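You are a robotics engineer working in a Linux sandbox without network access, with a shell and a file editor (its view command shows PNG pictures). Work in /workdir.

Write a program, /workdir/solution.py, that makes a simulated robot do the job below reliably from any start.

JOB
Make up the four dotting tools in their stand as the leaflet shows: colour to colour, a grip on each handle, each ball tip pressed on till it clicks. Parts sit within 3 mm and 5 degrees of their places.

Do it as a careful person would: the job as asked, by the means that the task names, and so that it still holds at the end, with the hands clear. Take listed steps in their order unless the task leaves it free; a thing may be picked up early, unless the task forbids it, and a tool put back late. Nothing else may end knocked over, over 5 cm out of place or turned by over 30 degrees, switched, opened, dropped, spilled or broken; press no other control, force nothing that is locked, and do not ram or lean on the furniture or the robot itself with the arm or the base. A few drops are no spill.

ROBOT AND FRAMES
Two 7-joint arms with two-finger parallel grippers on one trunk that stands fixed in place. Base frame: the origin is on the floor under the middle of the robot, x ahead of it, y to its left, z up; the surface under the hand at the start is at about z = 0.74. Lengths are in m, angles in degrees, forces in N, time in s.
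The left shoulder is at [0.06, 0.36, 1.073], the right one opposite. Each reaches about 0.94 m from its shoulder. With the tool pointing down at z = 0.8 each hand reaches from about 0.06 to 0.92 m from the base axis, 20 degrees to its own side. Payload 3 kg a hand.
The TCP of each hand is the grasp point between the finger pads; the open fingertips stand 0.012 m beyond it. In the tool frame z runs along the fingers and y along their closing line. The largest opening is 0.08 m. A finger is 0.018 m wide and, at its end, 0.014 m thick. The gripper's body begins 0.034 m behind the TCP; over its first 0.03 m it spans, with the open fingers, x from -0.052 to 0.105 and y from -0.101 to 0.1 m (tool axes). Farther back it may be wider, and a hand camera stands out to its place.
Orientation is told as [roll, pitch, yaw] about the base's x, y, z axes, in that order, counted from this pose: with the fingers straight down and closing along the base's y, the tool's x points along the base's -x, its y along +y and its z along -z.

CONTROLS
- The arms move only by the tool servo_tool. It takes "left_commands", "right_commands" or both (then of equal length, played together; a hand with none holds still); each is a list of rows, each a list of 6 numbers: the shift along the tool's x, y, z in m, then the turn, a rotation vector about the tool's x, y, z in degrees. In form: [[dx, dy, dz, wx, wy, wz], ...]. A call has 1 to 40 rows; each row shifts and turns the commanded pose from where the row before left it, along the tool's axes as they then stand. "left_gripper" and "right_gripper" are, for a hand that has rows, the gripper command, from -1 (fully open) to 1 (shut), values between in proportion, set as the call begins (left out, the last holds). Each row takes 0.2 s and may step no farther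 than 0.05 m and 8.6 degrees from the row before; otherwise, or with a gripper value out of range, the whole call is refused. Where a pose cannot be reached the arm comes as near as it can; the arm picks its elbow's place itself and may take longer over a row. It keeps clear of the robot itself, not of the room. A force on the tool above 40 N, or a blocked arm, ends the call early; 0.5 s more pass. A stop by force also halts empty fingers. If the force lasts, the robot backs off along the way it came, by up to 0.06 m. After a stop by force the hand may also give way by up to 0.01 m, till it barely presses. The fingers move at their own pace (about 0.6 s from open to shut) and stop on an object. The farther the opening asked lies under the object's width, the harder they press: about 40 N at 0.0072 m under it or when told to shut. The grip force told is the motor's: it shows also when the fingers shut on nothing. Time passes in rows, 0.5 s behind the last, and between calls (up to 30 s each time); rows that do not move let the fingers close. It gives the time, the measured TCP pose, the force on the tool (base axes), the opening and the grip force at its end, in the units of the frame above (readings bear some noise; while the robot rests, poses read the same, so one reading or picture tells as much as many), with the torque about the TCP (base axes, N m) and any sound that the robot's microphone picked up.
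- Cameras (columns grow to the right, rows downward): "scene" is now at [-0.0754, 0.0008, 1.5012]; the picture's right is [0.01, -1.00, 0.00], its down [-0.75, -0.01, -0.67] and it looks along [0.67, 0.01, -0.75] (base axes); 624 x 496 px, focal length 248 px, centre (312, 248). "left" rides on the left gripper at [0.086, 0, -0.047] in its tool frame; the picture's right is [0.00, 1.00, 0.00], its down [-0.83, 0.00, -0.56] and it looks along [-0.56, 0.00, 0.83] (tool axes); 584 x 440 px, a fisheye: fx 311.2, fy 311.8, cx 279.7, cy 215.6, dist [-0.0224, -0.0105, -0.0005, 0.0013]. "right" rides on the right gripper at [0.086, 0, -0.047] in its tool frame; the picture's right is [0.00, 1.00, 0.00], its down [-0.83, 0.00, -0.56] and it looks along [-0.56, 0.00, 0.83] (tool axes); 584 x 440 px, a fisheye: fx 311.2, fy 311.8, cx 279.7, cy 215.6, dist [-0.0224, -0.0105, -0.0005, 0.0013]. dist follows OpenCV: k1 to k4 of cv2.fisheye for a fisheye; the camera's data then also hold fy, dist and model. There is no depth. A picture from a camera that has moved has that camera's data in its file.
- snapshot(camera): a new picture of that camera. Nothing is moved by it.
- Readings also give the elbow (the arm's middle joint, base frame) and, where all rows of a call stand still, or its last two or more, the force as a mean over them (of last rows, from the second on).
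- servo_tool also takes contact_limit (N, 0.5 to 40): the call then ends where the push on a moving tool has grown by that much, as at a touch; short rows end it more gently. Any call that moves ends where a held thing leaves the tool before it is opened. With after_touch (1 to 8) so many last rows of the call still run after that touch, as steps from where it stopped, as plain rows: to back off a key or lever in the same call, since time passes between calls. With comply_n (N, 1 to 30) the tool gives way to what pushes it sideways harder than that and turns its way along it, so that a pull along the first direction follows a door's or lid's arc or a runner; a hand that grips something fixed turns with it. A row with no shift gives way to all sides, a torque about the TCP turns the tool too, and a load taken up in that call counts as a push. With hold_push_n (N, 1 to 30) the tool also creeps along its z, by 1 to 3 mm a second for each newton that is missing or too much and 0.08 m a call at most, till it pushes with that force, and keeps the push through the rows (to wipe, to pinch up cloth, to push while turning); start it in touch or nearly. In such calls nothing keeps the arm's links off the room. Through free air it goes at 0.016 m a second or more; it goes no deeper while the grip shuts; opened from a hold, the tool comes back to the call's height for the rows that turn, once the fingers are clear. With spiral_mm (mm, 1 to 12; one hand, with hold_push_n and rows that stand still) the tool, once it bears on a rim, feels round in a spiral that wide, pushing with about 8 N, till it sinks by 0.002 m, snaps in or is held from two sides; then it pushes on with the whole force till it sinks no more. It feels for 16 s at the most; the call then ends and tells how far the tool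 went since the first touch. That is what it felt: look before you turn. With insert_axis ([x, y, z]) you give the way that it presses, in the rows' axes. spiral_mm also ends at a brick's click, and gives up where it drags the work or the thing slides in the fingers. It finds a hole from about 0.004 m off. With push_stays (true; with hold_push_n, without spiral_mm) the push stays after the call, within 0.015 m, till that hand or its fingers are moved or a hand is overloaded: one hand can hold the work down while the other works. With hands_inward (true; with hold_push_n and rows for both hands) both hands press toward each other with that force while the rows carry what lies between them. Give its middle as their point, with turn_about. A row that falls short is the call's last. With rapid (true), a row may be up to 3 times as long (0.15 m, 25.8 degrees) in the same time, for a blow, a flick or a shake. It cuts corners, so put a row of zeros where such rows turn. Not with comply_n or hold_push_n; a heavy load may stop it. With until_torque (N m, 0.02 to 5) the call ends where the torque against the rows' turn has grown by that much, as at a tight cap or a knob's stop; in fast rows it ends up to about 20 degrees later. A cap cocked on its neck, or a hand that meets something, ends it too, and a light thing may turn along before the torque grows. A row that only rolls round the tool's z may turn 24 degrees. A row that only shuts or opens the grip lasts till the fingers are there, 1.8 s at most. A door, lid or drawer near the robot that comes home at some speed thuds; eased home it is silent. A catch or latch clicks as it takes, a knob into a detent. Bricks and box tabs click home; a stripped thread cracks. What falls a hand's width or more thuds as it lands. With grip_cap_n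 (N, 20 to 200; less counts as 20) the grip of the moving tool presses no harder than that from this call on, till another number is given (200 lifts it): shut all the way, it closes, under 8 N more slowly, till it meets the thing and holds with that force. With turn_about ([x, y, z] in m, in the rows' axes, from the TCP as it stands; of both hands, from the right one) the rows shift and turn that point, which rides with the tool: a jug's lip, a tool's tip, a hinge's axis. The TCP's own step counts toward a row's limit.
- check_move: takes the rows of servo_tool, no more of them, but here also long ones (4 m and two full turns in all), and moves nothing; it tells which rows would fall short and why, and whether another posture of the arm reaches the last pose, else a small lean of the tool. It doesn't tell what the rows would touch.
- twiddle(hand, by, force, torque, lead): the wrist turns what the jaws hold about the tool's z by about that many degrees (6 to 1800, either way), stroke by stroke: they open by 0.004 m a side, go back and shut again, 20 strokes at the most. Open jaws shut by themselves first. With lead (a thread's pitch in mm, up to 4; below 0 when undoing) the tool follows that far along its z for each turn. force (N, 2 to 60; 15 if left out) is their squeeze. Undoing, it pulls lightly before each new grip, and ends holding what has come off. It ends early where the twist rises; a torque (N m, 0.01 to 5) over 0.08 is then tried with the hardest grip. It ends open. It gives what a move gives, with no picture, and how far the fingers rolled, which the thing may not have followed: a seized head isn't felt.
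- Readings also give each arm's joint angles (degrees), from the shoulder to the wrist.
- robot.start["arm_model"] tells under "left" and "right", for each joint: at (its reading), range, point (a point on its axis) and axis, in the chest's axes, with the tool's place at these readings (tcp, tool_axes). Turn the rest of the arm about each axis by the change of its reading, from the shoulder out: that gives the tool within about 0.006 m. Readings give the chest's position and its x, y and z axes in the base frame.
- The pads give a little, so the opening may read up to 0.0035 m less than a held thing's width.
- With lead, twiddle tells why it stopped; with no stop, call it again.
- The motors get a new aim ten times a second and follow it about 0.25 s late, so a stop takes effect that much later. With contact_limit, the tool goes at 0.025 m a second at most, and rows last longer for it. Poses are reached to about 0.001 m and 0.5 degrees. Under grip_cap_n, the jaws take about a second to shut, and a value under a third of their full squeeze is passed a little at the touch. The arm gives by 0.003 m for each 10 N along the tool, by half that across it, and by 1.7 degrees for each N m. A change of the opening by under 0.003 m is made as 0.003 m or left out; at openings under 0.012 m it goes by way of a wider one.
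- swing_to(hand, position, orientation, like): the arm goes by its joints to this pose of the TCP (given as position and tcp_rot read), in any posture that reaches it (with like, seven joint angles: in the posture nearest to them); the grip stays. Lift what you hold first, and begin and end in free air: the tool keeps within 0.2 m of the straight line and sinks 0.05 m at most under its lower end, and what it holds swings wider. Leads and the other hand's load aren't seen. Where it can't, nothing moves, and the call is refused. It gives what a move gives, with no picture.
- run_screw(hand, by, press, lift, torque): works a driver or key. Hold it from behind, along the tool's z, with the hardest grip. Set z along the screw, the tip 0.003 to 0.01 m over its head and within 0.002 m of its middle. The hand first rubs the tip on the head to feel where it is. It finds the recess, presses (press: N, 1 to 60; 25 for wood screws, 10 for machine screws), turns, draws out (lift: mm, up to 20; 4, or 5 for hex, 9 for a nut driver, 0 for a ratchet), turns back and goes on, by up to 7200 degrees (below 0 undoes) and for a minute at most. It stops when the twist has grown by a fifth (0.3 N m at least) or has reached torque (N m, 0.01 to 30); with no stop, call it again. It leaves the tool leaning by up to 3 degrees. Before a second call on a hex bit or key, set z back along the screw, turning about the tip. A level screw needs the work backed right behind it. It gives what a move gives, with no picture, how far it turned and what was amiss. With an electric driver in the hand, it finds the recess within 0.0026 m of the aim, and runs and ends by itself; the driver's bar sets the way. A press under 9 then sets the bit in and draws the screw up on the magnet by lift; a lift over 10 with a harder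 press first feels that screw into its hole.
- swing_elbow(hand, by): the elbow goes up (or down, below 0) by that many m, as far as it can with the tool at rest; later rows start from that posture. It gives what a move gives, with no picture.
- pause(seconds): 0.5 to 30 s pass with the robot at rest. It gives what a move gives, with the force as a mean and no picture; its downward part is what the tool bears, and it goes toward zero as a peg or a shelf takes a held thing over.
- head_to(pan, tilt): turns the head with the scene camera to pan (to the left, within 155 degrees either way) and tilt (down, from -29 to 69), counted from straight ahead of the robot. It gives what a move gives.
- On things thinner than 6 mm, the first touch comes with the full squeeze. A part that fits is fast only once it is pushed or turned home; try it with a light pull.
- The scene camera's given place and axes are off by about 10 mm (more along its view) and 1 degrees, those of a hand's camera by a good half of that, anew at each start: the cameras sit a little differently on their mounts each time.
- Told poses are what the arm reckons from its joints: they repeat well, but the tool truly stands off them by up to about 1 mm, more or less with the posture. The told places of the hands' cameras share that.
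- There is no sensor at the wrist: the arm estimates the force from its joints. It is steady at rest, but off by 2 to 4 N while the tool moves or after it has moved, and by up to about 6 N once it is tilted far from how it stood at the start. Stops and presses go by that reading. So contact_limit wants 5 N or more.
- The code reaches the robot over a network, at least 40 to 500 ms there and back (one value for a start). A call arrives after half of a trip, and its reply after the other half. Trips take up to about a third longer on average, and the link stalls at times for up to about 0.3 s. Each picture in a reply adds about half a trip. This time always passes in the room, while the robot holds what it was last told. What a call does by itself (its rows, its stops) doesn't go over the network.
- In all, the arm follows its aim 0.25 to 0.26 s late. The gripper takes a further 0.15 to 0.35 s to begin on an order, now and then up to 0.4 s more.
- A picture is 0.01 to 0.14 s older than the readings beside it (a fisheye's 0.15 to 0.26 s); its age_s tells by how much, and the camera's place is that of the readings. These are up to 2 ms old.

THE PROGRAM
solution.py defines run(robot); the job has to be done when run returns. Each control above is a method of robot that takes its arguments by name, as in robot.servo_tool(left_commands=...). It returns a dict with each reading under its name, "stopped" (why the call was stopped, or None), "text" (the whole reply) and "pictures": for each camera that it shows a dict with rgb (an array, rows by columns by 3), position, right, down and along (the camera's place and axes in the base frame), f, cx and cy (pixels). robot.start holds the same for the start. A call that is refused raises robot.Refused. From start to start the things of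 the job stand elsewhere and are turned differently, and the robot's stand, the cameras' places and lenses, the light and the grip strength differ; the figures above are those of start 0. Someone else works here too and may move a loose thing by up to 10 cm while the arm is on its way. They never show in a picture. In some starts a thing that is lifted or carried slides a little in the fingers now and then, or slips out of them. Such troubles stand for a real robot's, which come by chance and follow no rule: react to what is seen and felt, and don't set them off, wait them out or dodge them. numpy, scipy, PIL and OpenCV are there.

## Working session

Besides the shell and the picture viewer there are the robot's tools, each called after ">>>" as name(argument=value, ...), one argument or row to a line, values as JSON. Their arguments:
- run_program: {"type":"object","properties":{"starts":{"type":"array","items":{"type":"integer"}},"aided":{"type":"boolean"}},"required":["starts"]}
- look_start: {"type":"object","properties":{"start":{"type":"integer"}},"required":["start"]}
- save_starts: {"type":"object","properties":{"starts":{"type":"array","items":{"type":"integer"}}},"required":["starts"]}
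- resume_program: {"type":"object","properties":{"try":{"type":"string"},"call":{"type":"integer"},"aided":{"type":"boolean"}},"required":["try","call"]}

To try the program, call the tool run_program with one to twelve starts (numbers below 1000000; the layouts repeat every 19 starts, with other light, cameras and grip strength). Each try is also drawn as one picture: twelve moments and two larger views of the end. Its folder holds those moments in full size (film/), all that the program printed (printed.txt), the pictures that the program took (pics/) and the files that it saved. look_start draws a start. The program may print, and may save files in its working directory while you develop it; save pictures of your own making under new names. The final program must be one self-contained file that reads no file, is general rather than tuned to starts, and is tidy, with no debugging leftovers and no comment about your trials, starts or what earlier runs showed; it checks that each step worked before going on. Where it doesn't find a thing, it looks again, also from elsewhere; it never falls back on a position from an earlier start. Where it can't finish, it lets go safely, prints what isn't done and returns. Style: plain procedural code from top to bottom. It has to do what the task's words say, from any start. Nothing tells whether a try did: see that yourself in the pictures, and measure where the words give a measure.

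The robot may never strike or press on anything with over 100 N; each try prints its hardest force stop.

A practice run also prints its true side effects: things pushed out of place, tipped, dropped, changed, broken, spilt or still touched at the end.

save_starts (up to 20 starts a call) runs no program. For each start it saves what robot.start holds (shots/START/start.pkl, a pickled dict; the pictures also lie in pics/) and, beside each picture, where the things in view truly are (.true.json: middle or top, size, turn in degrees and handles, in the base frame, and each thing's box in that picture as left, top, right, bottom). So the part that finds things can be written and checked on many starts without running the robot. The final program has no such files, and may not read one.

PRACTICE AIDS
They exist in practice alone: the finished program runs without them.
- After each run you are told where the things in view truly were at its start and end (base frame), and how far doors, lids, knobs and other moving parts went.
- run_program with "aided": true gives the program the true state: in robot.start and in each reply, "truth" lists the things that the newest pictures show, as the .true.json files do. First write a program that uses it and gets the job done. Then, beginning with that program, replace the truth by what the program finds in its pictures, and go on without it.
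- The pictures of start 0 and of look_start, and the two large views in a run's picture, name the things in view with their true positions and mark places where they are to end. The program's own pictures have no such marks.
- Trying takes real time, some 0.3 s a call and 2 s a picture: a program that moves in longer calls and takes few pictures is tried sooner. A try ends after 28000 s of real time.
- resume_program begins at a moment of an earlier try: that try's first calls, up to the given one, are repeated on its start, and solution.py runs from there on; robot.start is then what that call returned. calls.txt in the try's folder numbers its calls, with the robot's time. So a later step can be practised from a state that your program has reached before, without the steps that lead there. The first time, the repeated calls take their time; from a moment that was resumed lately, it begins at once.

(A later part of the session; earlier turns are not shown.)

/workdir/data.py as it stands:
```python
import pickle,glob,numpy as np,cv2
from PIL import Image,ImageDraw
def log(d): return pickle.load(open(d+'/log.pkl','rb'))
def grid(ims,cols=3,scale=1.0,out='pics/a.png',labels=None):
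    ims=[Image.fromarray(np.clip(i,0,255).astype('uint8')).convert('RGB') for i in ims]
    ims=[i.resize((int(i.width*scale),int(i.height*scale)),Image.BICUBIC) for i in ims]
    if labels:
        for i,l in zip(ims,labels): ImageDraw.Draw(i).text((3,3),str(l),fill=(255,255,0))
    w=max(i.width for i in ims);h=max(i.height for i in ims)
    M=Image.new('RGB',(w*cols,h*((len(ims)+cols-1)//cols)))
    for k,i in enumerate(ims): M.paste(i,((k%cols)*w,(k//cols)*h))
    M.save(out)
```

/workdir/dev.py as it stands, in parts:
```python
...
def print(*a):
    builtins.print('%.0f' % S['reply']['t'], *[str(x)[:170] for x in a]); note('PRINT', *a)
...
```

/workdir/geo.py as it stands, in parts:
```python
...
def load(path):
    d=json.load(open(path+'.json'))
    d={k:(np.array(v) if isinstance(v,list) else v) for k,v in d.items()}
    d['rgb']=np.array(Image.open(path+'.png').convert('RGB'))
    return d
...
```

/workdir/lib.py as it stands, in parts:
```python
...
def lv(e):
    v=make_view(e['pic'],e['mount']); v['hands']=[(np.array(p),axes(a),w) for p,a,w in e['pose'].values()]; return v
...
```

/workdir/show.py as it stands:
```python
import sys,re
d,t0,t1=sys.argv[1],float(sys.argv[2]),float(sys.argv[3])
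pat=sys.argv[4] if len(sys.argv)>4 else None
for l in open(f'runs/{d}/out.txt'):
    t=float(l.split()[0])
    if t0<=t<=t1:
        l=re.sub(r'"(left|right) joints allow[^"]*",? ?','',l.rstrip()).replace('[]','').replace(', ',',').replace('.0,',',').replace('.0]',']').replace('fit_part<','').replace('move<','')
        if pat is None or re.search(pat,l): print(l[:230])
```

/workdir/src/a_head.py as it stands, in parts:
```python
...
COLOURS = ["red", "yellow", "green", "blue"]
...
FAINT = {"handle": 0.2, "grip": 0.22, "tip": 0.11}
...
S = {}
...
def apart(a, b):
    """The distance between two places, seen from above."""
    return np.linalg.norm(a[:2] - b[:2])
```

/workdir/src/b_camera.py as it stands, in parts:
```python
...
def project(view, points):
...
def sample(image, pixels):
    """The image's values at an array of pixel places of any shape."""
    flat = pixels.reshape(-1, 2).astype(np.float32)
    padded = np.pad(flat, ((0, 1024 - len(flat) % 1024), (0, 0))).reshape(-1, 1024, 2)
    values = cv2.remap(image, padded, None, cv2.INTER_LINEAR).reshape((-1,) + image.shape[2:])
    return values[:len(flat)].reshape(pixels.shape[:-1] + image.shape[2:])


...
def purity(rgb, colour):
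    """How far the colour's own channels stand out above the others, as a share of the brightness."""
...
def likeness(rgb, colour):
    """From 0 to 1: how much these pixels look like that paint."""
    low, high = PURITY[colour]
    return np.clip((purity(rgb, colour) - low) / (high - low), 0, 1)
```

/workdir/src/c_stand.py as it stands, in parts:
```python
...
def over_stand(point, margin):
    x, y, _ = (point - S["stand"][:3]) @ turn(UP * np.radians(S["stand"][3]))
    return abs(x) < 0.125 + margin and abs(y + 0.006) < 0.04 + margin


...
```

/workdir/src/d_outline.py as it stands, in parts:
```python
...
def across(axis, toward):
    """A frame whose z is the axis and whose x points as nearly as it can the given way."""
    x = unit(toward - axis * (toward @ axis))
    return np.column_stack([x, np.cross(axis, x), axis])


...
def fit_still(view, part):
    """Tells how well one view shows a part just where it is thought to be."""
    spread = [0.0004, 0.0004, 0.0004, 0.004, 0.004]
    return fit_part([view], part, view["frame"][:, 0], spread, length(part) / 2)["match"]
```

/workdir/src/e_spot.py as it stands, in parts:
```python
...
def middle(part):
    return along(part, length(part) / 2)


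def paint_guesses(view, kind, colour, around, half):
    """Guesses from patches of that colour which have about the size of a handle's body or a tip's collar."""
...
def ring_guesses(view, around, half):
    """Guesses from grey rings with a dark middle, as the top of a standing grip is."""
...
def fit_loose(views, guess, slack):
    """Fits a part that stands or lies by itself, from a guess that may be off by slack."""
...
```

>>> run_program(
  starts=[3,12,6,4],
  aided=true,
)

```text
start 3: the program ran to its end; ended at 1377 s after 692 calls; force stops 0; side effects: none; picture: runs/012_start3/film.png
truly, at the start (base frame, m): tool stand middle [0.868, 0.019, 0.759], turned 94.0 degrees; red tool handle middle [0.701, 0.323, 0.758], turned 93.0 degrees; grey finger grip middle [0.739, -0.199, 0.76], turned -74.0 degrees; yellow tool handle middle [0.709, 0.173, 0.758], turned 93.0 degrees; grey finger grip middle [0.752, -0.247, 0.76], turned -74.0 degrees; green tool handle middle [0.706, 0.223, 0.758], turned 93.0 degrees; grey finger grip middle [0.766, -0.295, 0.76], turned -74.0 degrees; blue tool handle middle [0.703, 0.273, 0.758], turned 93.0 degrees; grey finger grip middle [0.779, -0.344, 0.76], turned -74.0 degrees; red ball tip middle [0.833, -0.277, 0.763], turned 106.0 degrees; yellow ball tip middle [0.82, -0.229, 0.764], turned 106.0 degrees; green ball tip middle [0.807, -0.18, 0.766], turned 106.0 degrees; blue ball tip middle [0.847, -0.325, 0.768], turned 106.0 degrees; tip tray middle [0.793, -0.262, 0.745], turned -74.0 degrees; handle tray middle [0.709, 0.248, 0.749], turned -87.0 degrees
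truly, at the end (base frame, m): tool stand middle [0.868, 0.019, 0.759], turned 94.0 degrees; red tool handle middle [0.868, -0.071, 0.8], turned -178.0 degrees; grey finger grip middle [0.868, -0.072, 0.827], turned 10.0 degrees; yellow tool handle middle [0.821, 0.24, 0.751], turned -92.0 degrees; grey finger grip middle [0.772, -0.305, 0.76], turned -76.0 degrees; green tool handle middle [0.647, -0.06, 0.747], turned -90.0 degrees; grey finger grip middle [0.856, 0.108, 0.827], turned -106.0 degrees; blue tool handle middle [0.856, 0.108, 0.8], turned -73.0 degrees; grey finger grip middle [0.779, -0.344, 0.76], turned -75.0 degrees; red ball tip middle [0.833, -0.277, 0.763], turned 105.0 degrees; yellow ball tip middle [0.82, -0.229, 0.764], turned 105.0 degrees; green ball tip middle [0.807, -0.18, 0.766], turned 105.0 degrees; blue ball tip middle [0.855, 0.108, 0.865], turned 41.0 degrees; yellow fabric paint middle [0.71, 0.5, 0.779], turned -60.0 degrees; fabric paint caddy middle [0.625, 0.57, 0.753], turned -90.0 degrees; pink fabric paint middle [0.71, 0.565, 0.779], turned -75.0 degrees
265 green handle: the fingers missed the handle
299 green handle: the fingers missed the handle
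328 green handle: the handle is not where it was held out
358 green handle: the handle is not where it was held out
388 green handle: the handle is not where it was held out
423 green handle: the handle is not where it was held out
449 green handle: the handle is not where it was held out
523 yellow handle: the handle is not where it was held out
551 yellow handle: the handle is not where it was held out
577 yellow handle: the handle is not where it was held out
603 yellow handle: the handle is not where it was held out
629 yellow handle: the handle is not where it was held out
655 yellow handle: the handle is not where it was held out
681 yellow handle: the handle is not where it was held out
893 red grip: the grip is no longer where it was seen
1025 blue tip: the left hand was stopped: stopped in row 3 (left hand): the held thing left the tool; the commanded pose is now the measured one
1119 red tip: the tip is no longer where it was seen
1160 red tip: the tip is no longer where it was seen
1219 red tip: the tip is not between the fingers
1253 red tip: the tip is not between the fingers
1297 red tip: the hand met something beside the tip
1329 red tip: the hand met something beside the tip
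1360 red tip: the hand met something beside the tip
1376 Not done: red tip, yellow handle, yellow grip, yellow tip, green handle, green grip, green tip

start 12: the program ran to its end; ended at 567 s after 400 calls; force stops 0; side effects: none; picture: runs/012_start12/film.png
truly, at the start (base frame, m): tool stand middle [0.622, 0.028, 0.759], turned 155.0 degrees; red tool handle middle [0.506, 0.364, 0.758], turned 112.0 degrees; grey finger grip middle [0.497, -0.238, 0.76], turned -70.0 degrees; yellow tool handle middle [0.563, 0.225, 0.758], turned 112.0 degrees; grey finger grip middle [0.514, -0.285, 0.76], turned -70.0 degrees; green tool handle middle [0.544, 0.272, 0.758], turned 112.0 degrees; grey finger grip middle [0.531, -0.332, 0.76], turned -70.0 degrees; blue tool handle middle [0.525, 0.318, 0.758], turned 112.0 degrees; grey finger grip middle [0.549, -0.379, 0.76], turned -70.0 degrees; red ball tip middle [0.597, -0.308, 0.763], turned 110.0 degrees; yellow ball tip middle [0.58, -0.261, 0.764], turned 110.0 degrees; green ball tip middle [0.563, -0.214, 0.766], turned 110.0 degrees; blue ball tip middle [0.614, -0.355, 0.768], turned 110.0 degrees; tip tray middle [0.556, -0.297, 0.745], turned -70.0 degrees; handle tray middle [0.539, 0.296, 0.749], turned -68.0 degrees; leaflet middle [0.887, -0.014, 0.873], turned -87.0 degrees
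truly, at the end (base frame, m): tool stand middle [0.622, 0.028, 0.759], turned 155.0 degrees; red tool handle middle [0.701, -0.015, 0.8], turned 24.0 degrees; grey finger grip middle [0.646, 0.009, 0.827], turned -58.0 degrees; yellow tool handle middle [0.647, 0.01, 0.8], turned 20.0 degrees; grey finger grip middle [0.701, -0.015, 0.827], turned -99.0 degrees; green tool handle middle [0.592, 0.035, 0.8], turned 20.0 degrees; grey finger grip middle [0.592, 0.035, 0.827], turned -16.0 degrees; blue tool handle middle [0.537, 0.06, 0.8], turned 22.0 degrees; grey finger grip middle [0.537, 0.06, 0.827], turned -35.0 degrees; red ball tip middle [0.701, -0.015, 0.86], turned 170.0 degrees; yellow ball tip middle [0.646, 0.01, 0.861], turned 164.0 degrees; green ball tip middle [0.592, 0.035, 0.863], turned 122.0 degrees; blue ball tip middle [0.537, 0.06, 0.865], turned 140.0 degrees; yellow fabric paint middle [0.51, 0.5, 0.779], turned -60.0 degrees; handle tray middle [0.538, 0.297, 0.749], turned -68.0 degrees; tip tray middle [0.556, -0.297, 0.745], turned -70.0 degrees
567 All four tools are made up.

start 6: the program ran to its end; ended at 563 s after 407 calls; force stops 0; side effects: none; picture: runs/012_start6/film.png
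truly, at the start (base frame, m): tool stand middle [0.672, -0.026, 0.759], turned 89.0 degrees; red tool handle middle [0.568, 0.327, 0.758], turned 67.0 degrees; grey finger grip middle [0.53, -0.291, 0.76], turned -98.0 degrees; yellow tool handle middle [0.509, 0.189, 0.758], turned 67.0 degrees; grey finger grip middle [0.522, -0.34, 0.76], turned -98.0 degrees; green tool handle middle [0.529, 0.235, 0.758], turned 67.0 degrees; grey finger grip middle [0.515, -0.39, 0.76], turned -98.0 degrees; blue tool handle middle [0.548, 0.281, 0.758], turned 67.0 degrees; grey finger grip middle [0.508, -0.439, 0.76], turned -98.0 degrees; red ball tip middle [0.584, -0.4, 0.763], turned 82.0 degrees; yellow ball tip middle [0.592, -0.35, 0.764], turned 82.0 degrees; green ball tip middle [0.599, -0.301, 0.766], turned 82.0 degrees; blue ball tip middle [0.577, -0.449, 0.768], turned 82.0 degrees; tip tray middle [0.553, -0.37, 0.745], turned -98.0 degrees; handle tray middle [0.542, 0.256, 0.749], turned -113.0 degrees
truly, at the end (base frame, m): tool stand middle [0.672, -0.026, 0.759], turned 89.0 degrees; red tool handle middle [0.664, -0.116, 0.8], turned 25.0 degrees; grey finger grip middle [0.669, 0.064, 0.827], turned -94.0 degrees; yellow tool handle middle [0.665, -0.056, 0.8], turned 21.0 degrees; grey finger grip middle [0.667, 0.003, 0.827], turned -99.0 degrees; green tool handle middle [0.667, 0.004, 0.8], turned 22.0 degrees; grey finger grip middle [0.665, -0.057, 0.827], turned -20.0 degrees; blue tool handle middle [0.668, 0.064, 0.8], turned 30.0 degrees; grey finger grip middle [0.664, -0.117, 0.827], turned 7.0 degrees; red ball tip middle [0.664, -0.117, 0.861], turned 154.0 degrees; yellow ball tip middle [0.665, -0.056, 0.861], turned 87.0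 degrees; green ball tip middle [0.667, 0.003, 0.863], turned 89.0 degrees; blue ball tip middle [0.668, 0.064, 0.865], turned -164.0 degrees; yellow fabric paint middle [0.51, 0.45, 0.779], turned -60.0 degrees; pink fabric paint middle [0.51, 0.515, 0.779], turned -75.0 degrees; tip tray middle [0.553, -0.37, 0.745], turned -98.0 degrees
563 All four tools are made up.

start 4: the program ran to its end; ended at 1005 s after 453 calls; force stops 1, the hardest at 40 N; side effects: none; picture: runs/012_start4/film.png
truly, at the start (base frame, m): tool stand middle [0.763, -0.136, 0.759], turned 98.0 degrees; red tool handle middle [0.716, 0.252, 0.758], turned 76.0 degrees; grey finger grip middle [0.554, -0.24, 0.76], turned -98.0 degrees; yellow tool handle middle [0.681, 0.106, 0.758], turned 76.0 degrees; grey finger grip middle [0.547, -0.29, 0.76], turned -98.0 degrees; green tool handle middle [0.693, 0.155, 0.758], turned 76.0 degrees; grey finger grip middle [0.541, -0.339, 0.76], turned -98.0 degrees; blue tool handle middle [0.705, 0.203, 0.758], turned 76.0 degrees; grey finger grip middle [0.534, -0.389, 0.76], turned -98.0 degrees; red ball tip middle [0.61, -0.349, 0.763], turned 82.0 degrees; yellow ball tip middle [0.617, -0.299, 0.764], turned 82.0 degrees; green ball tip middle [0.624, -0.25, 0.766], turned 82.0 degrees; blue ball tip middle [0.603, -0.398, 0.768], turned 82.0 degrees; handle tray middle [0.703, 0.177, 0.749], turned -104.0 degrees; tip tray middle [0.579, -0.319, 0.745], turned -98.0 degrees; leaflet middle [0.945, -0.017, 0.873], turned -90.0 degrees
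truly, at the end (base frame, m): tool stand middle [0.763, -0.136, 0.759], turned 98.0 degrees; red tool handle middle [0.738, 0.14, 0.759], turned -91.0 degrees; grey finger grip middle [0.554, -0.24, 0.76], turned -98.0 degrees; yellow tool handle middle [0.541, -0.1, 0.747], turned -90.0 degrees; grey finger grip middle [0.547, -0.29, 0.76], turned -98.0 degrees; green tool handle middle [0.534, 0.24, 0.747], turned -90.0 degrees; grey finger grip middle [0.541, -0.339, 0.76], turned -98.0 degrees; blue tool handle middle [0.559, 0.001, 0.747], turned -90.0 degrees; grey finger grip middle [0.534, -0.389, 0.76], turned -98.0 degrees; red ball tip middle [0.61, -0.349, 0.763], turned 82.0 degrees; yellow ball tip middle [0.617, -0.299, 0.764], turned 82.0 degrees; green ball tip middle [0.624, -0.25, 0.766], turned 82.0 degrees; blue ball tip middle [0.603, -0.398, 0.768], turned 82.0 degrees; yellow fabric paint middle [0.56, 0.45, 0.779], turned -60.0 degrees; pink fabric paint middle [0.56, 0.515, 0.779], turned -75.0 degrees; tip tray middle [0.579, -0.319, 0.745], turned -98.0 degrees
92 blue handle: the handle is not where it was held out
117 blue handle: the handle is not where it was held out
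143 blue handle: the handle is not where it was held out
169 blue handle: the handle is not where it was held out
195 blue handle: the handle is not where it was held out
221 blue handle: the handle is not where it was held out
247 blue handle: the handle is not where it was held out
327 green handle: the handle is not where it was held out
352 green handle: the handle is not where it was held out
378 green handle: the handle is not where it was held out
403 green handle: the handle is not where it was held out
429 green handle: the handle is not where it was held out
455 green handle: the handle is not where it was held out
481 green handle: the handle is not where it was held out
551 yellow handle: the handle is not where it was held out
577 yellow handle: the handle is not where it was held out
603 yellow handle: the handle is not where it was held out
628 yellow handle: the handle is not where it was held out
654 yellow handle: the handle is not where it was held out
680 yellow handle: the handle is not where it was held out
706 yellow handle: the handle is not where it was held out
806 red handle: the handle is not where it was held out
832 red handle: the handle is not where it was held out
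857 red handle: the handle is not where it was held out
883 red handle: the handle is not where it was held out
909 red handle: the handle is not where it was held out
935 red handle: the handle is not where it was held out
960 red handle: the handle is not where it was held out
1005 Not done: red handle, red grip, red tip, yellow handle, yellow grip, yellow tip, green handle, green grip, green tip, blue handle, blue grip, blue tip
```

```bash
cd /workdir; python3 show.py 012_start4 50 95 | cut -c1-210; echo; python3 show.py 012_start3 215 266 | cut -c1-210
```

```text
  52.5   servo r [520,-390.3,999.5] [0,0.2,0] j[-16,-9,12,140,3,49,-6] F[1.6,0.4,-0.1] w80.0 travel<park<lookouts 
  55.0   servo l [717.8,335,960.1] [0.2,15,0] j[14,36,-15,82,9,78,-3] F[0.4,0.9,0.2] w80.0 travel<lookouts<sightings_of 
  55.0 PIC 11 left lookouts<sightings_of<pick_up<bring
  57.7   servo l [677.4,224.8,959.7] [-0.2,15,-0.1] j[21,30,-12,91,9,74,6] F[1,-0.3,-0.7] w80.0 travel<lookouts<sightings_of 
  57.7 PIC 12 left lookouts<sightings_of<pick_up<bring
  57.7 SPOT handle blue [([706,202,756],(0.63),False_),([668,211,756],(0.42),False_)]
  57.7 SPOT grip None 
  57.7 SPOT tip red 
  57.7 SPOT tip yellow 
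  57.7 SPOT tip green 
  57.7 SPOT tip blue 
  57.7 CHOOSE_GRASP ['left',0,np.float64(-192.8266463664682)]
  65.3   servo l [685.7,206.2,904.4] [0.1,-0.1,167.1] j[-2,29,17,105,-11,48,-172] F[1,1.6,0.2] w29.9 travel<take<pick_up 
  65.3 PIC 13 left take<pick_up<bring<fit_on
  67.8   servo l [685.5,206.5,809.3] [0.1,-0.1,167.2] j[-0,39,15,105,-15,38,-170] F[0.8,0.4,1.4] w29.9 take<pick_up<bring 
  67.8 PIC 14 left take<pick_up<bring<fit_on
  67.8 FIT fit_loose<take<pick_up n2 handle blue base[716.1,199.9,756.2] axis[-55.7,13.5,-0] m=0.44 s=0.9 d[-1.4,0.5,0.5]
  67.8 FIT fit_still<take<pick_up n1 handle blue base[716,199.9,756.3] axis[-55.7,13.5,-0] m=0.43 s=0.2 d[-0.1,0,0]
  69.6   servo l [684.5,207.7,799.8] [0.2,-0.1,166.3] j[-0,40,15,105,-15,37,-170] F[0.9,0,0.9] w29.9 settle<take<pick_up 
  70.8   servo l [685.8,207.8,799.6] [0.2,-0.1,166.3] j[-0,40,15,104,-15,38,-170] F[0.1,0.1,0.5] w29.9 shift<settle<take 
  71.8   servo l [684.5,206.8,799.4] [0.1,-0.1,166.3] j[-0,40,15,105,-15,37,-170] F[0.6,0.6,0.9] w29.9 shift<settle<take 
  73.0   servo l [684.6,207.8,799.3] [0.2,-0.1,166.3] j[-0,40,15,105,-15,37,-170] F[0.4,0.3,0.3] w29.9 shift<settle<take 
  75.5   servo l [686,207.5,760.4] [0.2,-0.1,166.3] j[0,45,14,103,-17,34,-169] F[0,0.7,-1.1] w29.9 shift<take<pick_up 
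  75.5 PIC 15 left take<pick_up<bring<fit_on
  75.5 FIT fit_loose<take<pick_up n3 handle blue base[715.6,200,755.6] axis[-55.7,13.5,0.1] m=0.41 s=0.5 d[-0.5,0.1,-0.7]
  75.5 FIT fit_still<take<pick_up n1 handle blue base[715.5,200,755.5] axis[-55.7,13.5,0.1] m=0.34 s=0.1 d[-0,-0,-0]
  78.5   servo l [686,207.6,760.7] [0.2,-0.1,166.3] j[0,45,14,103,-17,34,-169] F[0,0.7,-1.1] w11.9 set_jaws<close_on<take 
  80.0   servo l [685.6,207.4,810.7] [0.2,-0.1,166.3] j[-1,39,16,105,-16,39,-170] F[0.2,0.8,-1.2] w11.9 shift<take<pick_up 
  80.0 PIC 16 left take<pick_up<bring<fit_on
  80.0 TRUTH held err [-38.8,9.1,-3.4] tilt 90
  80.0 CHECK_HOLD handle blue base[32.2,0.4,2.3] axis[-57.3,-0,-0.1] m=0.30 s=1.3 slid 1.7
  85.8   servo l [620.2,0.1,929.8] [-0.2,-44.9,-89.7] j[1,28,29,112,54,34,-109] F[0.5,0.8,-0.3] w11.9 travel<hand_over<bring 
  85.8 PIC 17 left hand_over<bring<fit_on<fit_on
  85.8 TRUTH held err [0.6,-27.5,27.1] tilt 135
  85.8 CHECK_HOLD handle blue base[39.6,0.3,8] axis[-57.3,0.1,1.3] m=0.27 s=1.6 slid 8.8
  89.8   servo r [621,-122.1,1034.1] [46.5,0.2,0.3] j[-5,11,19,117,54,55,-21] F[-0.1,-0.6,0] w29.6 travel<hand_over<bring 
  91.7   servo r [620.7,-75.8,988.7] [46.5,0.2,0.4] j[-4,17,24,117,55,46,-22] F[0.5,0,0.7] w29.6 hand_over<bring<fit_on 
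  91.7 PIC 18 right hand_over<bring<fit_on<fit_on
  91.7 TRUTH held err [0.4,-27.1,17.1] tilt 135
  91.7 FIT hand_over<bring<fit_on n1 handle blue base[619.5,19,894.2] axis[0.4,-41.4,39.6] m=0.20 s=1.3 d[-0.8,-3.5,-1.9]
  91.7 PRINT blue handle: the handle is not where it was held out
  94.8   pause r [620.7,-75.8,988.8] [46.5,0.2,0.4] j[-4,17,24,117,55,46,-22] F[0.5,0,0.6] w29.6 recover<fit_on<fit_on<run

 216.4   servo l [685.7,-80.2,752.3] [0,0,0.2] j[51,70,-26,60,30,56,23] F[0.7,-1.3,0] w29.8 set_jaws<let_go<set_down 
 218.2   servo l [685.3,-79.8,812] [0,0,0.2] j[52,62,-27,65,28,59,23] F[0,-1.2,-0.4] w29.8 let_go<set_down<bring 
 223.5   servo l [519.3,390.6,999.8] [-0.1,-0.1,0.1] j[51,-16,-54,140,-17,50,9] F[0,0,0.6] w29.8 travel<park<lookouts 
 226.6   servo r [681.2,-134.9,959.2] [-0.4,15.1,0] j[-5,39,32,82,-14,78,28] F[0.2,-0.4,2.7] w35.0 travel<lookouts<sightings_of 
 226.6 PIC 43 right lookouts<sightings_of<pick_up<bring
 229.2   servo r [710.9,-30.1,959.6] [-0.3,15,-0.1] j[10,56,29,52,-16,90,33] F[2.2,-0.8,3.2] w35.0 travel<lookouts<sightings_of 
 229.2 PIC 44 right lookouts<sightings_of<pick_up<bring
 229.2 SPOT handle green [([665,-80,747],(0.61),False_),([704,-80,747],(0.42),False_)]
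 229.2 SPOT grip None [([739,-198,758],(0.8),True_)]
 229.2 SPOT tip red 
 229.2 SPOT tip yellow 
 229.2 SPOT tip green [([806,-179,765],(0.47),True_)]
 229.2 SPOT tip blue 
 229.2 CHOOSE_GRASP ['right',0,np.float64(0.5812650592554518)]
 233.5   servo r [684.5,-79.6,904.4] [0,0.1,0.8] j[-2,39,31,94,-23,54,37] F[0.6,-1.6,1.9] w30.0 travel<take<pick_up 
 233.5 PIC 45 right take<pick_up<bring<fit_on
 236.1   servo r [683.8,-79.8,803.4] [0,0.1,0.7] j[1,48,27,93,-28,46,40] F[1.6,-0.5,2.8] w30.0 take<pick_up<bring 
 236.1 PIC 46 right take<pick_up<bring<fit_on
 236.1 FIT fit_loose<take<pick_up n2 handle green base[652.4,-79.7,746.3] axis[57.3,0.4,-0.1] m=0.44 s=0.5 d[-0.7,0.5,-1.1]
 236.1 FIT fit_still<take<pick_up n1 handle green base[652.4,-79.6,746.3] axis[57.3,0.4,-0.1] m=0.53 s=0.2 d[-0,0.1,0]
 237.7   servo r [684.2,-79.7,794.4] [0,0,0.7] j[1,49,27,93,-29,45,40] F[1.7,-1.1,3.9] w30.0 settle<take<pick_up 
 240.4   servo r [683.6,-79.6,753.6] [0,0.1,0.7] j[3,54,24,91,-30,42,40] F[1.4,-1.4,4.2] w30.0 shift<take<pick_up 
 240.4 PIC 47 right take<pick_up<bring<fit_on
 240.4 FIT fit_loose<take<pick_up n3 handle green base[652.6,-80,746] axis[57.3,0.6,0] m=0.41 s=0.3 d[0.2,-0.3,-0.3]
 240.4 FIT fit_still<take<pick_up n1 handle green base[652.5,-80.1,746.1] axis[57.3,0.6,0] m=0.46 s=0.2 d[-0,-0.1,0]
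 243.0   servo r [683.6,-79.6,753.3] [0,0.1,0.2] j[3,54,24,91,-30,42,41] F[1.5,-0.6,3.7] w12.0 set_jaws<close_on<take 
 244.5   servo r [683.3,-79.3,803.5] [0,0.1,0.2] j[2,48,26,93,-28,45,40] F[0.8,0.1,1.1] w12.0 shift<take<pick_up 
 244.5 PIC 48 right take<pick_up<bring<fit_on
 244.5 TRUTH held err [36.8,-0.2,-1.8] tilt 90
 244.5 CHECK_HOLD handle green base[29.9,0.8,7.4] axis[-57.3,0.1,-1.1] m=0.35 s=1.7 slid -1.0
 249.9   servo r [619.7,39.4,999.6] [0.1,-10.1,89.8] j[-11,38,55,95,-27,57,-40] F[0.9,0.2,1.3] w12.0 travel<hand_over<bring 
 249.9 PIC 49 right hand_over<bring<fit_on<fit_on
 249.9 TRUTH held err [-1.1,37.8,5.9] tilt 100
 249.9 CHECK_HOLD handle green base[29.9,0.7,7.2] axis[-57.3,0.2,-1.2] m=0.39 s=0.7 slid -1.1
 254.1   servo l [619.1,207.9,1026.5] [-81,7.1,-39.6] j[21,48,-36,79,72,134,-45] F[-1.3,0.9,5] w29.8 travel<hand_over<bring 
 256.0   servo l [618.8,144,1014] [-81.4,7.4,-39.6] j[26,48,-34,80,76,129,-42] F[-1,2.1,5.9] w29.8 hand_over<bring<fit_on 
 256.0 PIC 50 left hand_over<bring<fit_on<fit_on
 256.0 TRUTH held err [-1.7,38.1,6.4] tilt 100
 256.0 FIT hand_over<bring<fit_on n1 handle green base[620,11.2,987.2] axis[-0,56.3,10.6] m=0.42 s=0.9 d[1.1,-0.1,-0.1]
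 258.1   servo l [620.2,114.4,1006.8] [-81.4,7.4,-39.6] j[28,49,-34,79,79,127,-40] F[-1.2,0.4,4.9] w29.8 hand_over<bring<fit_on 
 258.1 PIC 51 left hand_over<bring<fit_on<fit_on
 258.1 TRUTH held err [-1.7,37.9,6.4] tilt 100
 258.1 FIT hand_over<bring<fit_on n2 handle green base[620.1,11.2,988] axis[0.1,56.5,9.8] m=0.42 s=1.0 d[0.1,0,0.8]
 260.2   servo l [620,89.9,1002.7] [-81.4,7.4,-39.6] j[29,49,-32,79,80,125,-39] F[-1.5,1.4,5.4] w29.8 hand_over<bring<fit_on 
 260.2 PIC 52 left hand_over<bring<fit_on<fit_on
 260.2 TRUTH held err [-1.7,38,6.4] tilt 100
 260.2 FIT hand_over<bring<fit_on n3 handle green base[619.9,11.2,987.7] axis[0.1,56.4,10.2] m=0.41 s=0.6 d[-0.1,-0,-0.3]
 262.8   servo l [620,90.2,1002.5] [-81.4,7.4,-39.6] j[29,49,-32,79,80,125,-39] F[-1.4,1.5,5.3] w0.0 set_jaws<close_on<hand_over 
 264.6   servo l [620,90.2,1002.5] [-81.4,7.4,-39.6] j[29,49,-32,79,80,125,-39] F[-1.4,1.5,5.2] w30.0 set_jaws<close_on<hand_over 
 264.6 PRINT green handle: the fingers missed the handle
```

```bash
cd /workdir; python3 show.py 012_start3 868 894 | grep -v "PIC\|SPOT.* $" | cut -c1-190; echo; python3 show.py 012_start3 990 1026 | grep -v "PIC\|SPOT.* $"| cut -c1-190;  echo; python3 show.py 012_start3 1085 1300 'SPOT tip red|CHOOSE|FIT|PRINT|shift<take' | cut -c1-190
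```

```text
 869.2   servo l [857.4,109.3,834.4] [0.3,21.2,174.1] j[13,62,8,62,-18,36,-158] F[1.9,1.6,-0.3] w30.0 set_jaws<let_go<seat 
 871.0   servo l [856.9,109.6,893.6] [0.3,21.2,174.1] j[12,56,10,65,-18,40,-159] F[1.1,0.1,-2.9] w30.0 let_go<seat<bring 
 871.0 FIT_STAND [862,20.2,778.1] 93.91 n=88
 871.0 FIT fit_in_stand<shows_seated<g n1 grip None base[856.2,109.9,810.9] axis[0.2,-0.1,57.3] m=0.69 s=0.7 d[0.4,-0.1,-1.2]
 871.0 SHOWS_SEATED True
 871.0 ===== grip red
 878.0   servo l [722.8,76,960] [0.3,15.3,0.1] j[30,51,-16,56,17,89,16] F[1.1,-1.2,1.6] w30.0 travel<lookouts<sightings_of 
 880.6   servo l [676,-30.3,959.4] [0.3,15.3,0.1] j[37,52,-13,54,17,89,26] F[0.4,-1.7,0.9] w30.0 travel<lookouts<sightings_of 
 880.6 SPOT grip None [([741,-197,759],(0.88),True_),([730,-169,758],(0.32),True_)]
 880.6 SPOT grip None [([741,-197,759],(0.88),True_),([754,-246,758],(0.87),True_)]
 880.6 SPOT tip red [([834,-272,765],(0.47),True_)]
 880.6 SPOT tip yellow [([821,-223,767],(0.39),True_)]
 880.6 SPOT tip green [([807,-176,768],(0.44),True_)]
 880.6 CHOOSE_GRASP ['right',30,np.float64(108.0)]
 887.0   servo l [520.2,390,999.8] [-0.1,0,0] j[27,-11,-31,140,-7,49,2] F[1.5,-0.2,0] w30.0 travel<park<take 
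 891.1   servo r [730.4,-168.3,904] [0.3,30,108.7] j[28,39,-7,89,-30,59,-69] F[1.8,-0.3,2.2] w30.0 travel<take<pick_up 
 893.4   servo r [730.4,-168.9,813.5] [0.3,30,108.6] j[29,48,-9,88,-30,52,-65] F[1.1,-1.2,1.5] w30.0 take<pick_up<bring 
 893.4 FIT fit_loose<take<pick_up n2 grip None base[731.1,-169.6,743.1] axis[-0,-0,57.3] m=0.15 s=0.6 d[0.6,-1,-0.3]
 893.4 FIT fit_still<take<pick_up n1 grip None base[731.1,-169.5,743.1] axis[0,-0,57.3] m=0.12 s=0.2 d[0,0.1,0]
 893.4 PRINT red grip: the grip is no longer where it was seen

 990.0   servo r [700,19.6,783.1] [0.1,9.3,-47.9] j[34,59,-7,70,18,55,67] F[-0.4,-2.2,2.9] w13.2 travel<set_down<bring 
 993.2   servo r [700.4,19.9,756.5] [0.1,9.3,-47.9] j[33,62,-6,68,19,53,66] F[0.9,0.1,3.2] w13.2 shift<set_down<bring ["stopped in row 12 (right hand): the force on the tool changed by as mu
 995.0   servo r [700.4,20,756.4] [0.1,9.3,-47.9] j[33,62,-6,68,19,53,66] F[0.9,0.2,3.4] w30.2 set_jaws<let_go<set_down 
 996.9   servo r [700,19.8,816] [0.1,9.3,-47.9] j[34,55,-7,71,18,57,67] F[1.7,-1.9,0.6] w30.2 let_go<set_down<bring 
1001.9   servo r [518,-390,999.7] [0.1,-0.2,-0.4] j[16,-10,-20,141,-5,48,0] F[1,-1.3,1.1] w30.2 travel<park<lookouts 
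1005.4   servo l [720.5,74.4,961] [0,14.8,0] j[32,50,-18,58,18,88,15] F[-0.3,-2.6,1.2] w30.0 travel<lookouts<sightings_of 
1007.9   servo l [675.8,-32.2,960.6] [0,14.8,0] j[39,52,-15,55,19,88,25] F[1.2,-0.7,1.6] w30.0 travel<lookouts<sightings_of 
1007.9 SPOT tip blue [([700,23,765],(0.41),True_)]
1007.9 SPOT grip None [([701,25,758],(0.41),True_)]
1007.9 SPOT tip blue [([700,23,765],(0.41),True_)]
1007.9 CHOOSE_GRASP ['left',20,np.float64(-102.0)]
1013.4   servo l [700,22.9,905.9] [0.2,19.8,-102] j[39,46,-10,74,-13,67,-64] F[1.6,-0.8,-0.6] w30.0 travel<take<pick_up 
1015.8   servo l [700,23.1,809] [0.1,19.8,-102] j[38,55,-9,74,-13,60,-62] F[0.5,-0.9,-0.1] w30.0 take<pick_up<bring 
1015.8 FIT fit_loose<take<pick_up n2 tip blue base[700.3,22.4,740.2] axis[0,-0,57.3] m=0.46 s=0.8 d[0.3,-0.7,-1.9]
1015.8 FIT fit_still<take<pick_up n1 tip blue base[700.3,22.4,740.2] axis[0,-0,57.3] m=0.52 s=0.1 d[0,-0,-0]
1017.7   servo l [700.3,22.3,796.4] [0.1,19.8,-101.9] j[39,57,-10,73,-12,59,-63] F[0.8,-0.4,-1.1] w30.0 settle<take<pick_up 
1020.3   servo l [699.9,22.4,756.1] [0,19.9,-102] j[38,61,-10,70,-12,57,-62] F[0.4,-1.2,-0.6] w30.0 shift<take<pick_up 
1020.3 FIT fit_loose<take<pick_up n3 tip blue base[700.4,22.2,740.1] axis[0.1,-0,57.3] m=0.50 s=0.3 d[0.1,-0.2,-0.2]
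1020.3 FIT fit_still<take<pick_up n1 tip blue base[700.4,22.1,740.1] axis[0.1,0,57.3] m=0.61 s=0.3 d[0,-0.1,-0]
1022.9   servo l [700,22.4,756.3] [0.1,19.8,-102] j[38,61,-10,70,-12,56,-62] F[0.4,-1.3,-0.7] w13.2 set_jaws<close_on<take 
1024.6   servo l [700.1,22.9,806.5] [0.1,19.8,-102] j[39,55,-10,73,-12,60,-63] F[1.8,0.1,0] w0.0 shift<take<pick_up ['stopped in row 3 (left hand): the held thing left the tool; the commande
1024.6 PRINT blue tip: the left hand was stopped: stopped in row 3 (left hand): the held thing left the tool; the commanded pose is now the measured one

1089.5 FIT_STAND [862.3,20.2,778.2] 93.90 n=87
1089.5 FIT fit_in_stand<shows_seated<g n1 tip blue base[856,109.8,843.7] axis[-0.2,-0,57.3] m=0.62 s=0.7 d[-0.1,-0.1,1.5]
1099.3 SPOT tip red 
1106.7 SPOT tip red [([543,-9,764],(0.16),True_)]
1106.7 SPOT tip red [([543,-9,764],(0.16),True_)]
1106.7 CHOOSE_GRASP ['right',30,np.float64(36.0)]
1119.1 FIT fit_loose<take<pick_up n2 tip red base[543.3,-8.4,746] axis[-0,-0,57.3] m=0.05 s=0.6 d[0.7,0.7,0.8]
1119.1 FIT fit_still<take<pick_up n1 tip red base[543.4,-8.4,746] axis[-0,-0,57.3] m=0.05 s=0.1 d[0,-0,0]
1119.1 PRINT red tip: the tip is no longer where it was seen
1137.2 SPOT tip red 
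1147.8 SPOT tip red [([530,103,764],(0.2),True_)]
1147.8 SPOT tip red [([530,103,764],(0.2),True_)]
1147.8 CHOOSE_GRASP ['right',30,np.float64(6.0)]
1159.5 FIT fit_loose<take<pick_up n2 tip red base[527.9,102.4,744.3] axis[0,-0,57.3] m=0.07 s=1.0 d[-1.7,-0.7,-0.8]
1159.5 FIT fit_still<take<pick_up n1 tip red base[527.9,102.4,744.3] axis[0,-0,57.3] m=0.07 s=0.2 d[0,-0.1,0]
1159.5 PRINT red tip: the tip is no longer where it was seen
1177.5 SPOT tip red 
1184.5 SPOT tip red 
1192.1 SPOT tip red 
1202.5 SPOT tip red [([530,102,763],(0.19),True_)]
1202.5 SPOT tip red [([530,102,763],(0.19),True_)]
1202.5 CHOOSE_GRASP ['right',30,np.float64(84.0)]
1214.6 FIT fit_loose<take<pick_up n2 tip red base[532,101.2,744.6] axis[0,-0,57.3] m=0.09 s=1.3 d[2.4,-1,-0.3]
1214.6 FIT fit_still<take<pick_up n1 tip red base[532.1,101.1,744.6] axis[0,-0,57.3] m=0.14 s=0.1 d[0,-0,-0]
1218.9   servo r [531.9,100.7,761] [0.2,30.2,84.1] j[44,60,7,69,-24,78,-24] F[0.7,-1.2,2.3] w30.2 shift<take<pick_up 
1218.9 FIT fit_loose<take<pick_up n3 tip red base[532.1,101.1,744.7] axis[0,-0,57.3] m=0.09 s=0.1 d[0.1,-0.1,0.1]
1218.9 FIT fit_still<take<pick_up n1 tip red base[532.2,101.1,744.7] axis[0,-0,57.3] m=0.11 s=0.1 d[0,0,0]
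1218.9 PRINT red tip: the tip is not between the fingers
1237.4 SPOT tip red [([530,274,765],(0.18),True_),([532,299,764],(0.2),True_)]
1237.4 SPOT tip red [([530,274,765],(0.18),True_),([537,382,759],(0.21),True_),([532,299,764],(0.2),True_)]
1237.4 CHOOSE_GRASP ['left',0,np.float64(-90.0)]
1248.3 FIT fit_loose<take<pick_up n2 tip red base[534.6,273.9,747] axis[0,0,57.3] m=0.10 s=2.1 d[4.2,0,0.7]
1248.3 FIT fit_still<take<pick_up n1 tip red base[534.7,273.9,747] axis[0,0,57.3] m=0.16 s=0.1 d[0,-0,0]
1252.7   servo l [534.9,273.9,761.9] [-0.1,-0.1,-90.1] j[19,27,-7,138,12,16,-88] F[0.7,-0.9,-1.2] w30.2 shift<take<pick_up 
1252.7 FIT fit_loose<take<pick_up n3 tip red base[536.1,273.9,748.2] axis[0,0,57.3] m=0.15 s=1.5 d[1.5,0,1.2]
1252.7 FIT fit_still<take<pick_up n1 tip red base[536.2,273.9,748.2] axis[0,-0,57.3] m=0.08 s=0.2 d[0.1,-0,0]
1252.7 PRINT red tip: the tip is not between the fingers
1269.4 SPOT tip red 
1278.5 SPOT tip red [([635,518,764],(0.33),True_),([701,569,762],(0.25),True_),([707,620,770],(0.28),True_)]
1278.5 SPOT tip red [([636,519,764],(0.33),True_),([701,569,763],(0.25),True_)]
1278.5 CHOOSE_GRASP ['left',0,np.float64(18.0)]
1290.6 FIT fit_loose<take<pick_up n2 tip red base[636,520.8,748.9] axis[-0,0,57.3] m=0.21 s=1.7 d[0.9,2.5,3.1]
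1290.6 FIT fit_still<take<pick_up n1 tip red base[636.1,520.8,748.9] axis[0,0.1,57.3] m=0.19 s=0.1 d[0,0,0]
1296.9   servo l [636.7,520.4,778.4] [0.1,0,18.1] j[-1,37,-14,115,17,30,-9] F[1.7,0.1,0.5] w30.2 shift<take<pick_up ["stopped in row 8 (left hand): the force on the tool changed by as much a
1296.9 PRINT red tip: the hand met something beside the tip
```

```bash
cd /workdir; python3 show.py 012_start3 1024 1062 'PRINT|SPOT tip blue|CHOOSE|CHECK' | cut -c1-150; cat > t14.py <<'E'
from lib import *
import sys
def paint_share(view, part):
    h,r={'tip':(np.linspace(0.003,0.015,5),0.0071),'handle':(np.linspace(0.005,0.057,14),0.0065)}[part['kind']]
    F=across(part['axis'],view['position']-part['base']); a=np.radians([-50,-25,0,25,50])
    P=part['base']+(h[:,None,None]*F[:,2]+r*(np.cos(a)[:,None]*F[:,0]+np.sin(a)[:,None]*F[:,1])).reshape(-1,3)
    rgb=sample(view['rgb'],project(view,P)); return likeness(rgb,part['colour']).mean(), np.percentile(purity(rgb,part['colour']),70)
R=[]
for d in sorted(glob.glob('runs/%s*'%sys.argv[1])):
    L=log(d); idx=[i for i,e in enumerate(L) if e['tag'].startswith('lookouts') and e['stand'] is not None and np.abs(e['mount']).max()>0]
    done=[]
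    for i,j in zip(idx[::2],idx[1::2]):
        place=(np.array(L[i]['pose'][L[i]['hand']][0])+L[j]['pose'][L[j]['hand']][0])/2
        if any(apart(place,p)<0.08 and abs(L[i]['t']-t)<400 for p,t in done): continue
        done.append((place,L[i]['t']))
        views=[lv(L[i]),lv(L[j])]; S['stand']=L[i]['stand']; T=L[i]['truth']+L[j]['truth']
        for kind,colour in [('grip',None)]+[(k,c) for k in ('tip','handle') for c in COLOURS]:
            gl=[fit_loose([v],g,0.003) for v in views for g in (ring_guesses(v,place,0.24) if kind=='grip' else paint_guesses(v,kind,colour,place,0.24))]
            got=[]
            for g in sorted(gl,key=lambda g:-g['match']):
                if g['match']<FAINT[kind] or any(apart(middle(g),middle(p))<0.008 for p in got): continue
                p=fit_loose(views,g,0.003); got.append(p)
                if over_stand(middle(p),0): continue
                m=[fit_still(v,p) for v in views]
                true=any(kind in t['name'] and 'tray' not in t['name'] and (colour or 'grey') in t['name'] and apart(middle(p),np.array(t['centre']))<0.005 for t in T)
                ps=[paint_share(v,p) for v in views] if colour else [(0,0)]*2
                R.append(dict(d=d[-7:],i=i,kind=kind,colour=colour,true=true,joint=p['match'],hi=max(m),lo=min(m),z=p['base'][2],share=min(x[0] for x in ps),pur=min(x[1] for x in ps),at=middle(p),off=apart(middle(p),place)))
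pickle.dump(R,open('spots.pkl','wb'))
E
time python3 t14.py 012; cat > t15.py <<'E'
import pickle,numpy as np
np.set_printoptions(precision=2,suppress=True,linewidth=200)
R=pickle.load(open('spots.pkl','rb'))
for kind in ('handle','grip','tip'):
    for tr in (True,False):
        X=[r for r in R if r['kind']==kind and r['true']==tr]
        print(kind,tr,len(X))
        for k in ('joint','hi','lo','share','pur','z'):
            if X and (kind!='grip' or k not in('share','pur')): print('   ',k,np.percentile([r[k]*(1000 if k=='z' else 1) for r in X],[0,5,20,50,80,95,100]))
    F=sorted([r for r in R if r['kind']==kind and not r['true']],key=lambda r:-r['joint'])[:9]
    for r in F: print('  F',r['d'],r['i'],r['colour'],np.array([r[k] for k in('joint','hi','lo','share','pur')]),'%.1f'%(r['z']*1000),np.round(r['at'][:2],3))
E
python3 t15.py
```

```text
1024.6 PRINT blue tip: the left hand was stopped: stopped in row 3 (left hand): the held thing left the tool; the commanded pose is now the measured o
1043.3 SPOT tip blue [([699,24,767],(0.4),True_)]
1043.3 SPOT tip blue [([699,24,766],(0.39),True_)]
1043.3 CHOOSE_GRASP ['left',20,np.float64(42.0)]
1060.8 CHECK_HOLD tip blue base[-6.6,1.1,16.9] axis[19.6,-0,-53.9] m=0.60 s=1.8 slid 0.3
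handle True 50
    joint [0.48 0.52 0.59 0.65 0.72 0.78 0.82]
    hi [0.51 0.54 0.65 0.7  0.76 0.8  0.85]
    lo [0.2  0.48 0.56 0.62 0.71 0.78 0.83]
    share [0.01 0.59 0.75 0.91 0.98 1.   1.  ]
    pur [-0.01  0.42  0.46  0.51  0.64  0.69  0.69]
    z [741.28 744.26 746.25 755.89 757.19 757.96 759.03]
handle False 100
    joint [0.14 0.21 0.26 0.42 0.49 0.54 0.7 ]
    hi [0.2  0.23 0.32 0.46 0.54 0.62 0.85]
    lo [0.   0.   0.19 0.35 0.46 0.51 0.56]
    share [0.   0.   0.28 0.6  0.94 0.99 1.  ]
    pur [-0.01  0.    0.39  0.47  0.58  0.68  0.7 ]
    z [741.48 742.85 747.12 753.95 757.41 759.41 764.35]
  F _start4 86 red [0.7  0.82 0.31 0.19 0.04] 752.8 [0.72 0.25]
  F _start3 204 yellow [0.69 0.72 0.   0.21 0.28] 754.2 [0.82 0.24]
  F _start3 17 green [0.6  0.64 0.56 0.98 0.46] 754.1 [0.71 0.23]
  F _start6 11 yellow [0.57 0.62 0.54 0.68 0.57] 755.9 [0.47 0.2 ]
  F _start3 102 red [0.57 0.59 0.56 0.   0.  ] 748.1 [0.55 0.04]
  F _start6 39 red [0.54 0.54 0.54 0.92 0.66] 758.0 [0.53 0.34]
  F _start3 102 red [0.54 0.54 0.   0.   0.  ] 749.4 [0.55 0.07]
  F _start6 11 green [0.53 0.59 0.49 0.93 0.44] 756.7 [0.49 0.25]
  F _start3 17 yellow [0.52 0.55 0.51 0.94 0.63] 758.6 [0.67 0.17]
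grip True 26
    joint [0.58 0.6  0.65 0.73 0.83 0.87 0.89]
    hi [0.63 0.66 0.73 0.81 0.86 0.89 0.9 ]
    lo [0.   0.57 0.61 0.68 0.81 0.86 0.88]
    z [743.64 743.79 744.05 744.37 744.89 745.06 745.4 ]
grip False 35
    joint [0.04 0.08 0.2  0.24 0.31 0.42 0.74]
    hi [0.04 0.11 0.26 0.29 0.38 0.45 0.73]
    lo [0.   0.   0.   0.16 0.26 0.32 0.35]
    z [738.12 741.12 742.93 743.78 744.54 746.19 747.83]
  F _start3 17 None [0.74 0.73 0.   0.   0.  ] 743.8 [0.94 0.04]
  F _start4 84 None [0.53 0.54 0.   0.   0.  ] 738.1 [0.94 0.  ]
  F _start3 178 None [0.38 0.4  0.35 0.   0.  ] 747.8 [ 0.74 -0.33]
  F _start3 138 None [0.36 0.42 0.32 0.   0.  ] 746.9 [ 0.77 -0.33]
  F _start3 99 None [0.36 0.38 0.34 0.   0.  ] 743.4 [ 0.73 -0.18]
  F _start3 99 None [0.34 0.39 0.3  0.   0.  ] 741.6 [ 0.81 -0.18]
  F _start3 99 None [0.32 0.37 0.27 0.   0.  ] 743.8 [ 0.73 -0.17]
  F _start4 31 None [0.31 0.33 0.29 0.   0.  ] 743.8 [ 0.56 -0.22]
  F _start3 176 None [0.31 0.28 0.13 0.   0.  ] 741.1 [ 0.75 -0.13]
tip True 31
    joint [0.36 0.37 0.4  0.45 0.49 0.54 0.55]
    hi [0.38 0.39 0.42 0.47 0.52 0.64 0.84]
    lo [0.32 0.35 0.38 0.42 0.47 0.51 0.52]
    share [0.37 0.48 0.6  0.76 0.89 0.94 0.96]
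    pur [0.27 0.31 0.39 0.48 0.57 0.59 0.6 ]
    z [744.29 744.7  745.73 746.56 746.89 747.62 748.  ]
tip False 234
    joint [0.07 0.09 0.12 0.17 0.31 0.45 0.77]
    hi [0.08 0.11 0.14 0.22 0.35 0.48 0.77]
    lo [0.   0.   0.   0.09 0.18 0.29 0.4 ]
    share [0.   0.   0.   0.08 0.32 0.55 0.99]
    pur [-0.51 -0.08  0.    0.23  0.39  0.52  0.77]
    z [738.29 741.4  743.61 745.05 746.26 748.01 751.  ]
  F _start4 11 red [0.77 0.77 0.   0.   0.  ] 750.9 [0.48 0.52]
  F _start4 84 yellow [ 0.73  0.73  0.    0.   -0.08] 746.0 [0.94 0.04]
  F _start4 84 red [ 0.69  0.68  0.    0.   -0.1 ] 745.2 [0.94 0.07]
  F _start4 77 green [0.56 0.56 0.   0.   0.02] 743.5 [ 0.92 -0.03]
  F _start4 31 red [ 0.55  0.54  0.    0.   -0.1 ] 743.1 [ 0.92 -0.14]
  F _start4 77 red [ 0.54  0.56  0.    0.   -0.  ] 745.9 [ 0.93 -0.11]
  F _start4 77 red [0.54 0.54 0.   0.   0.01] 743.3 [ 0.92 -0.14]
  F _start4 57 red [0.49 0.5  0.   0.68 0.64] 747.1 [0.68 0.26]
  F _start3 102 blue [ 0.47  0.47  0.    0.   -0.02] 740.0 [0.91 0.1 ]
real	2m4.955s
user	2m4.778s
sys	0m1.372s
```

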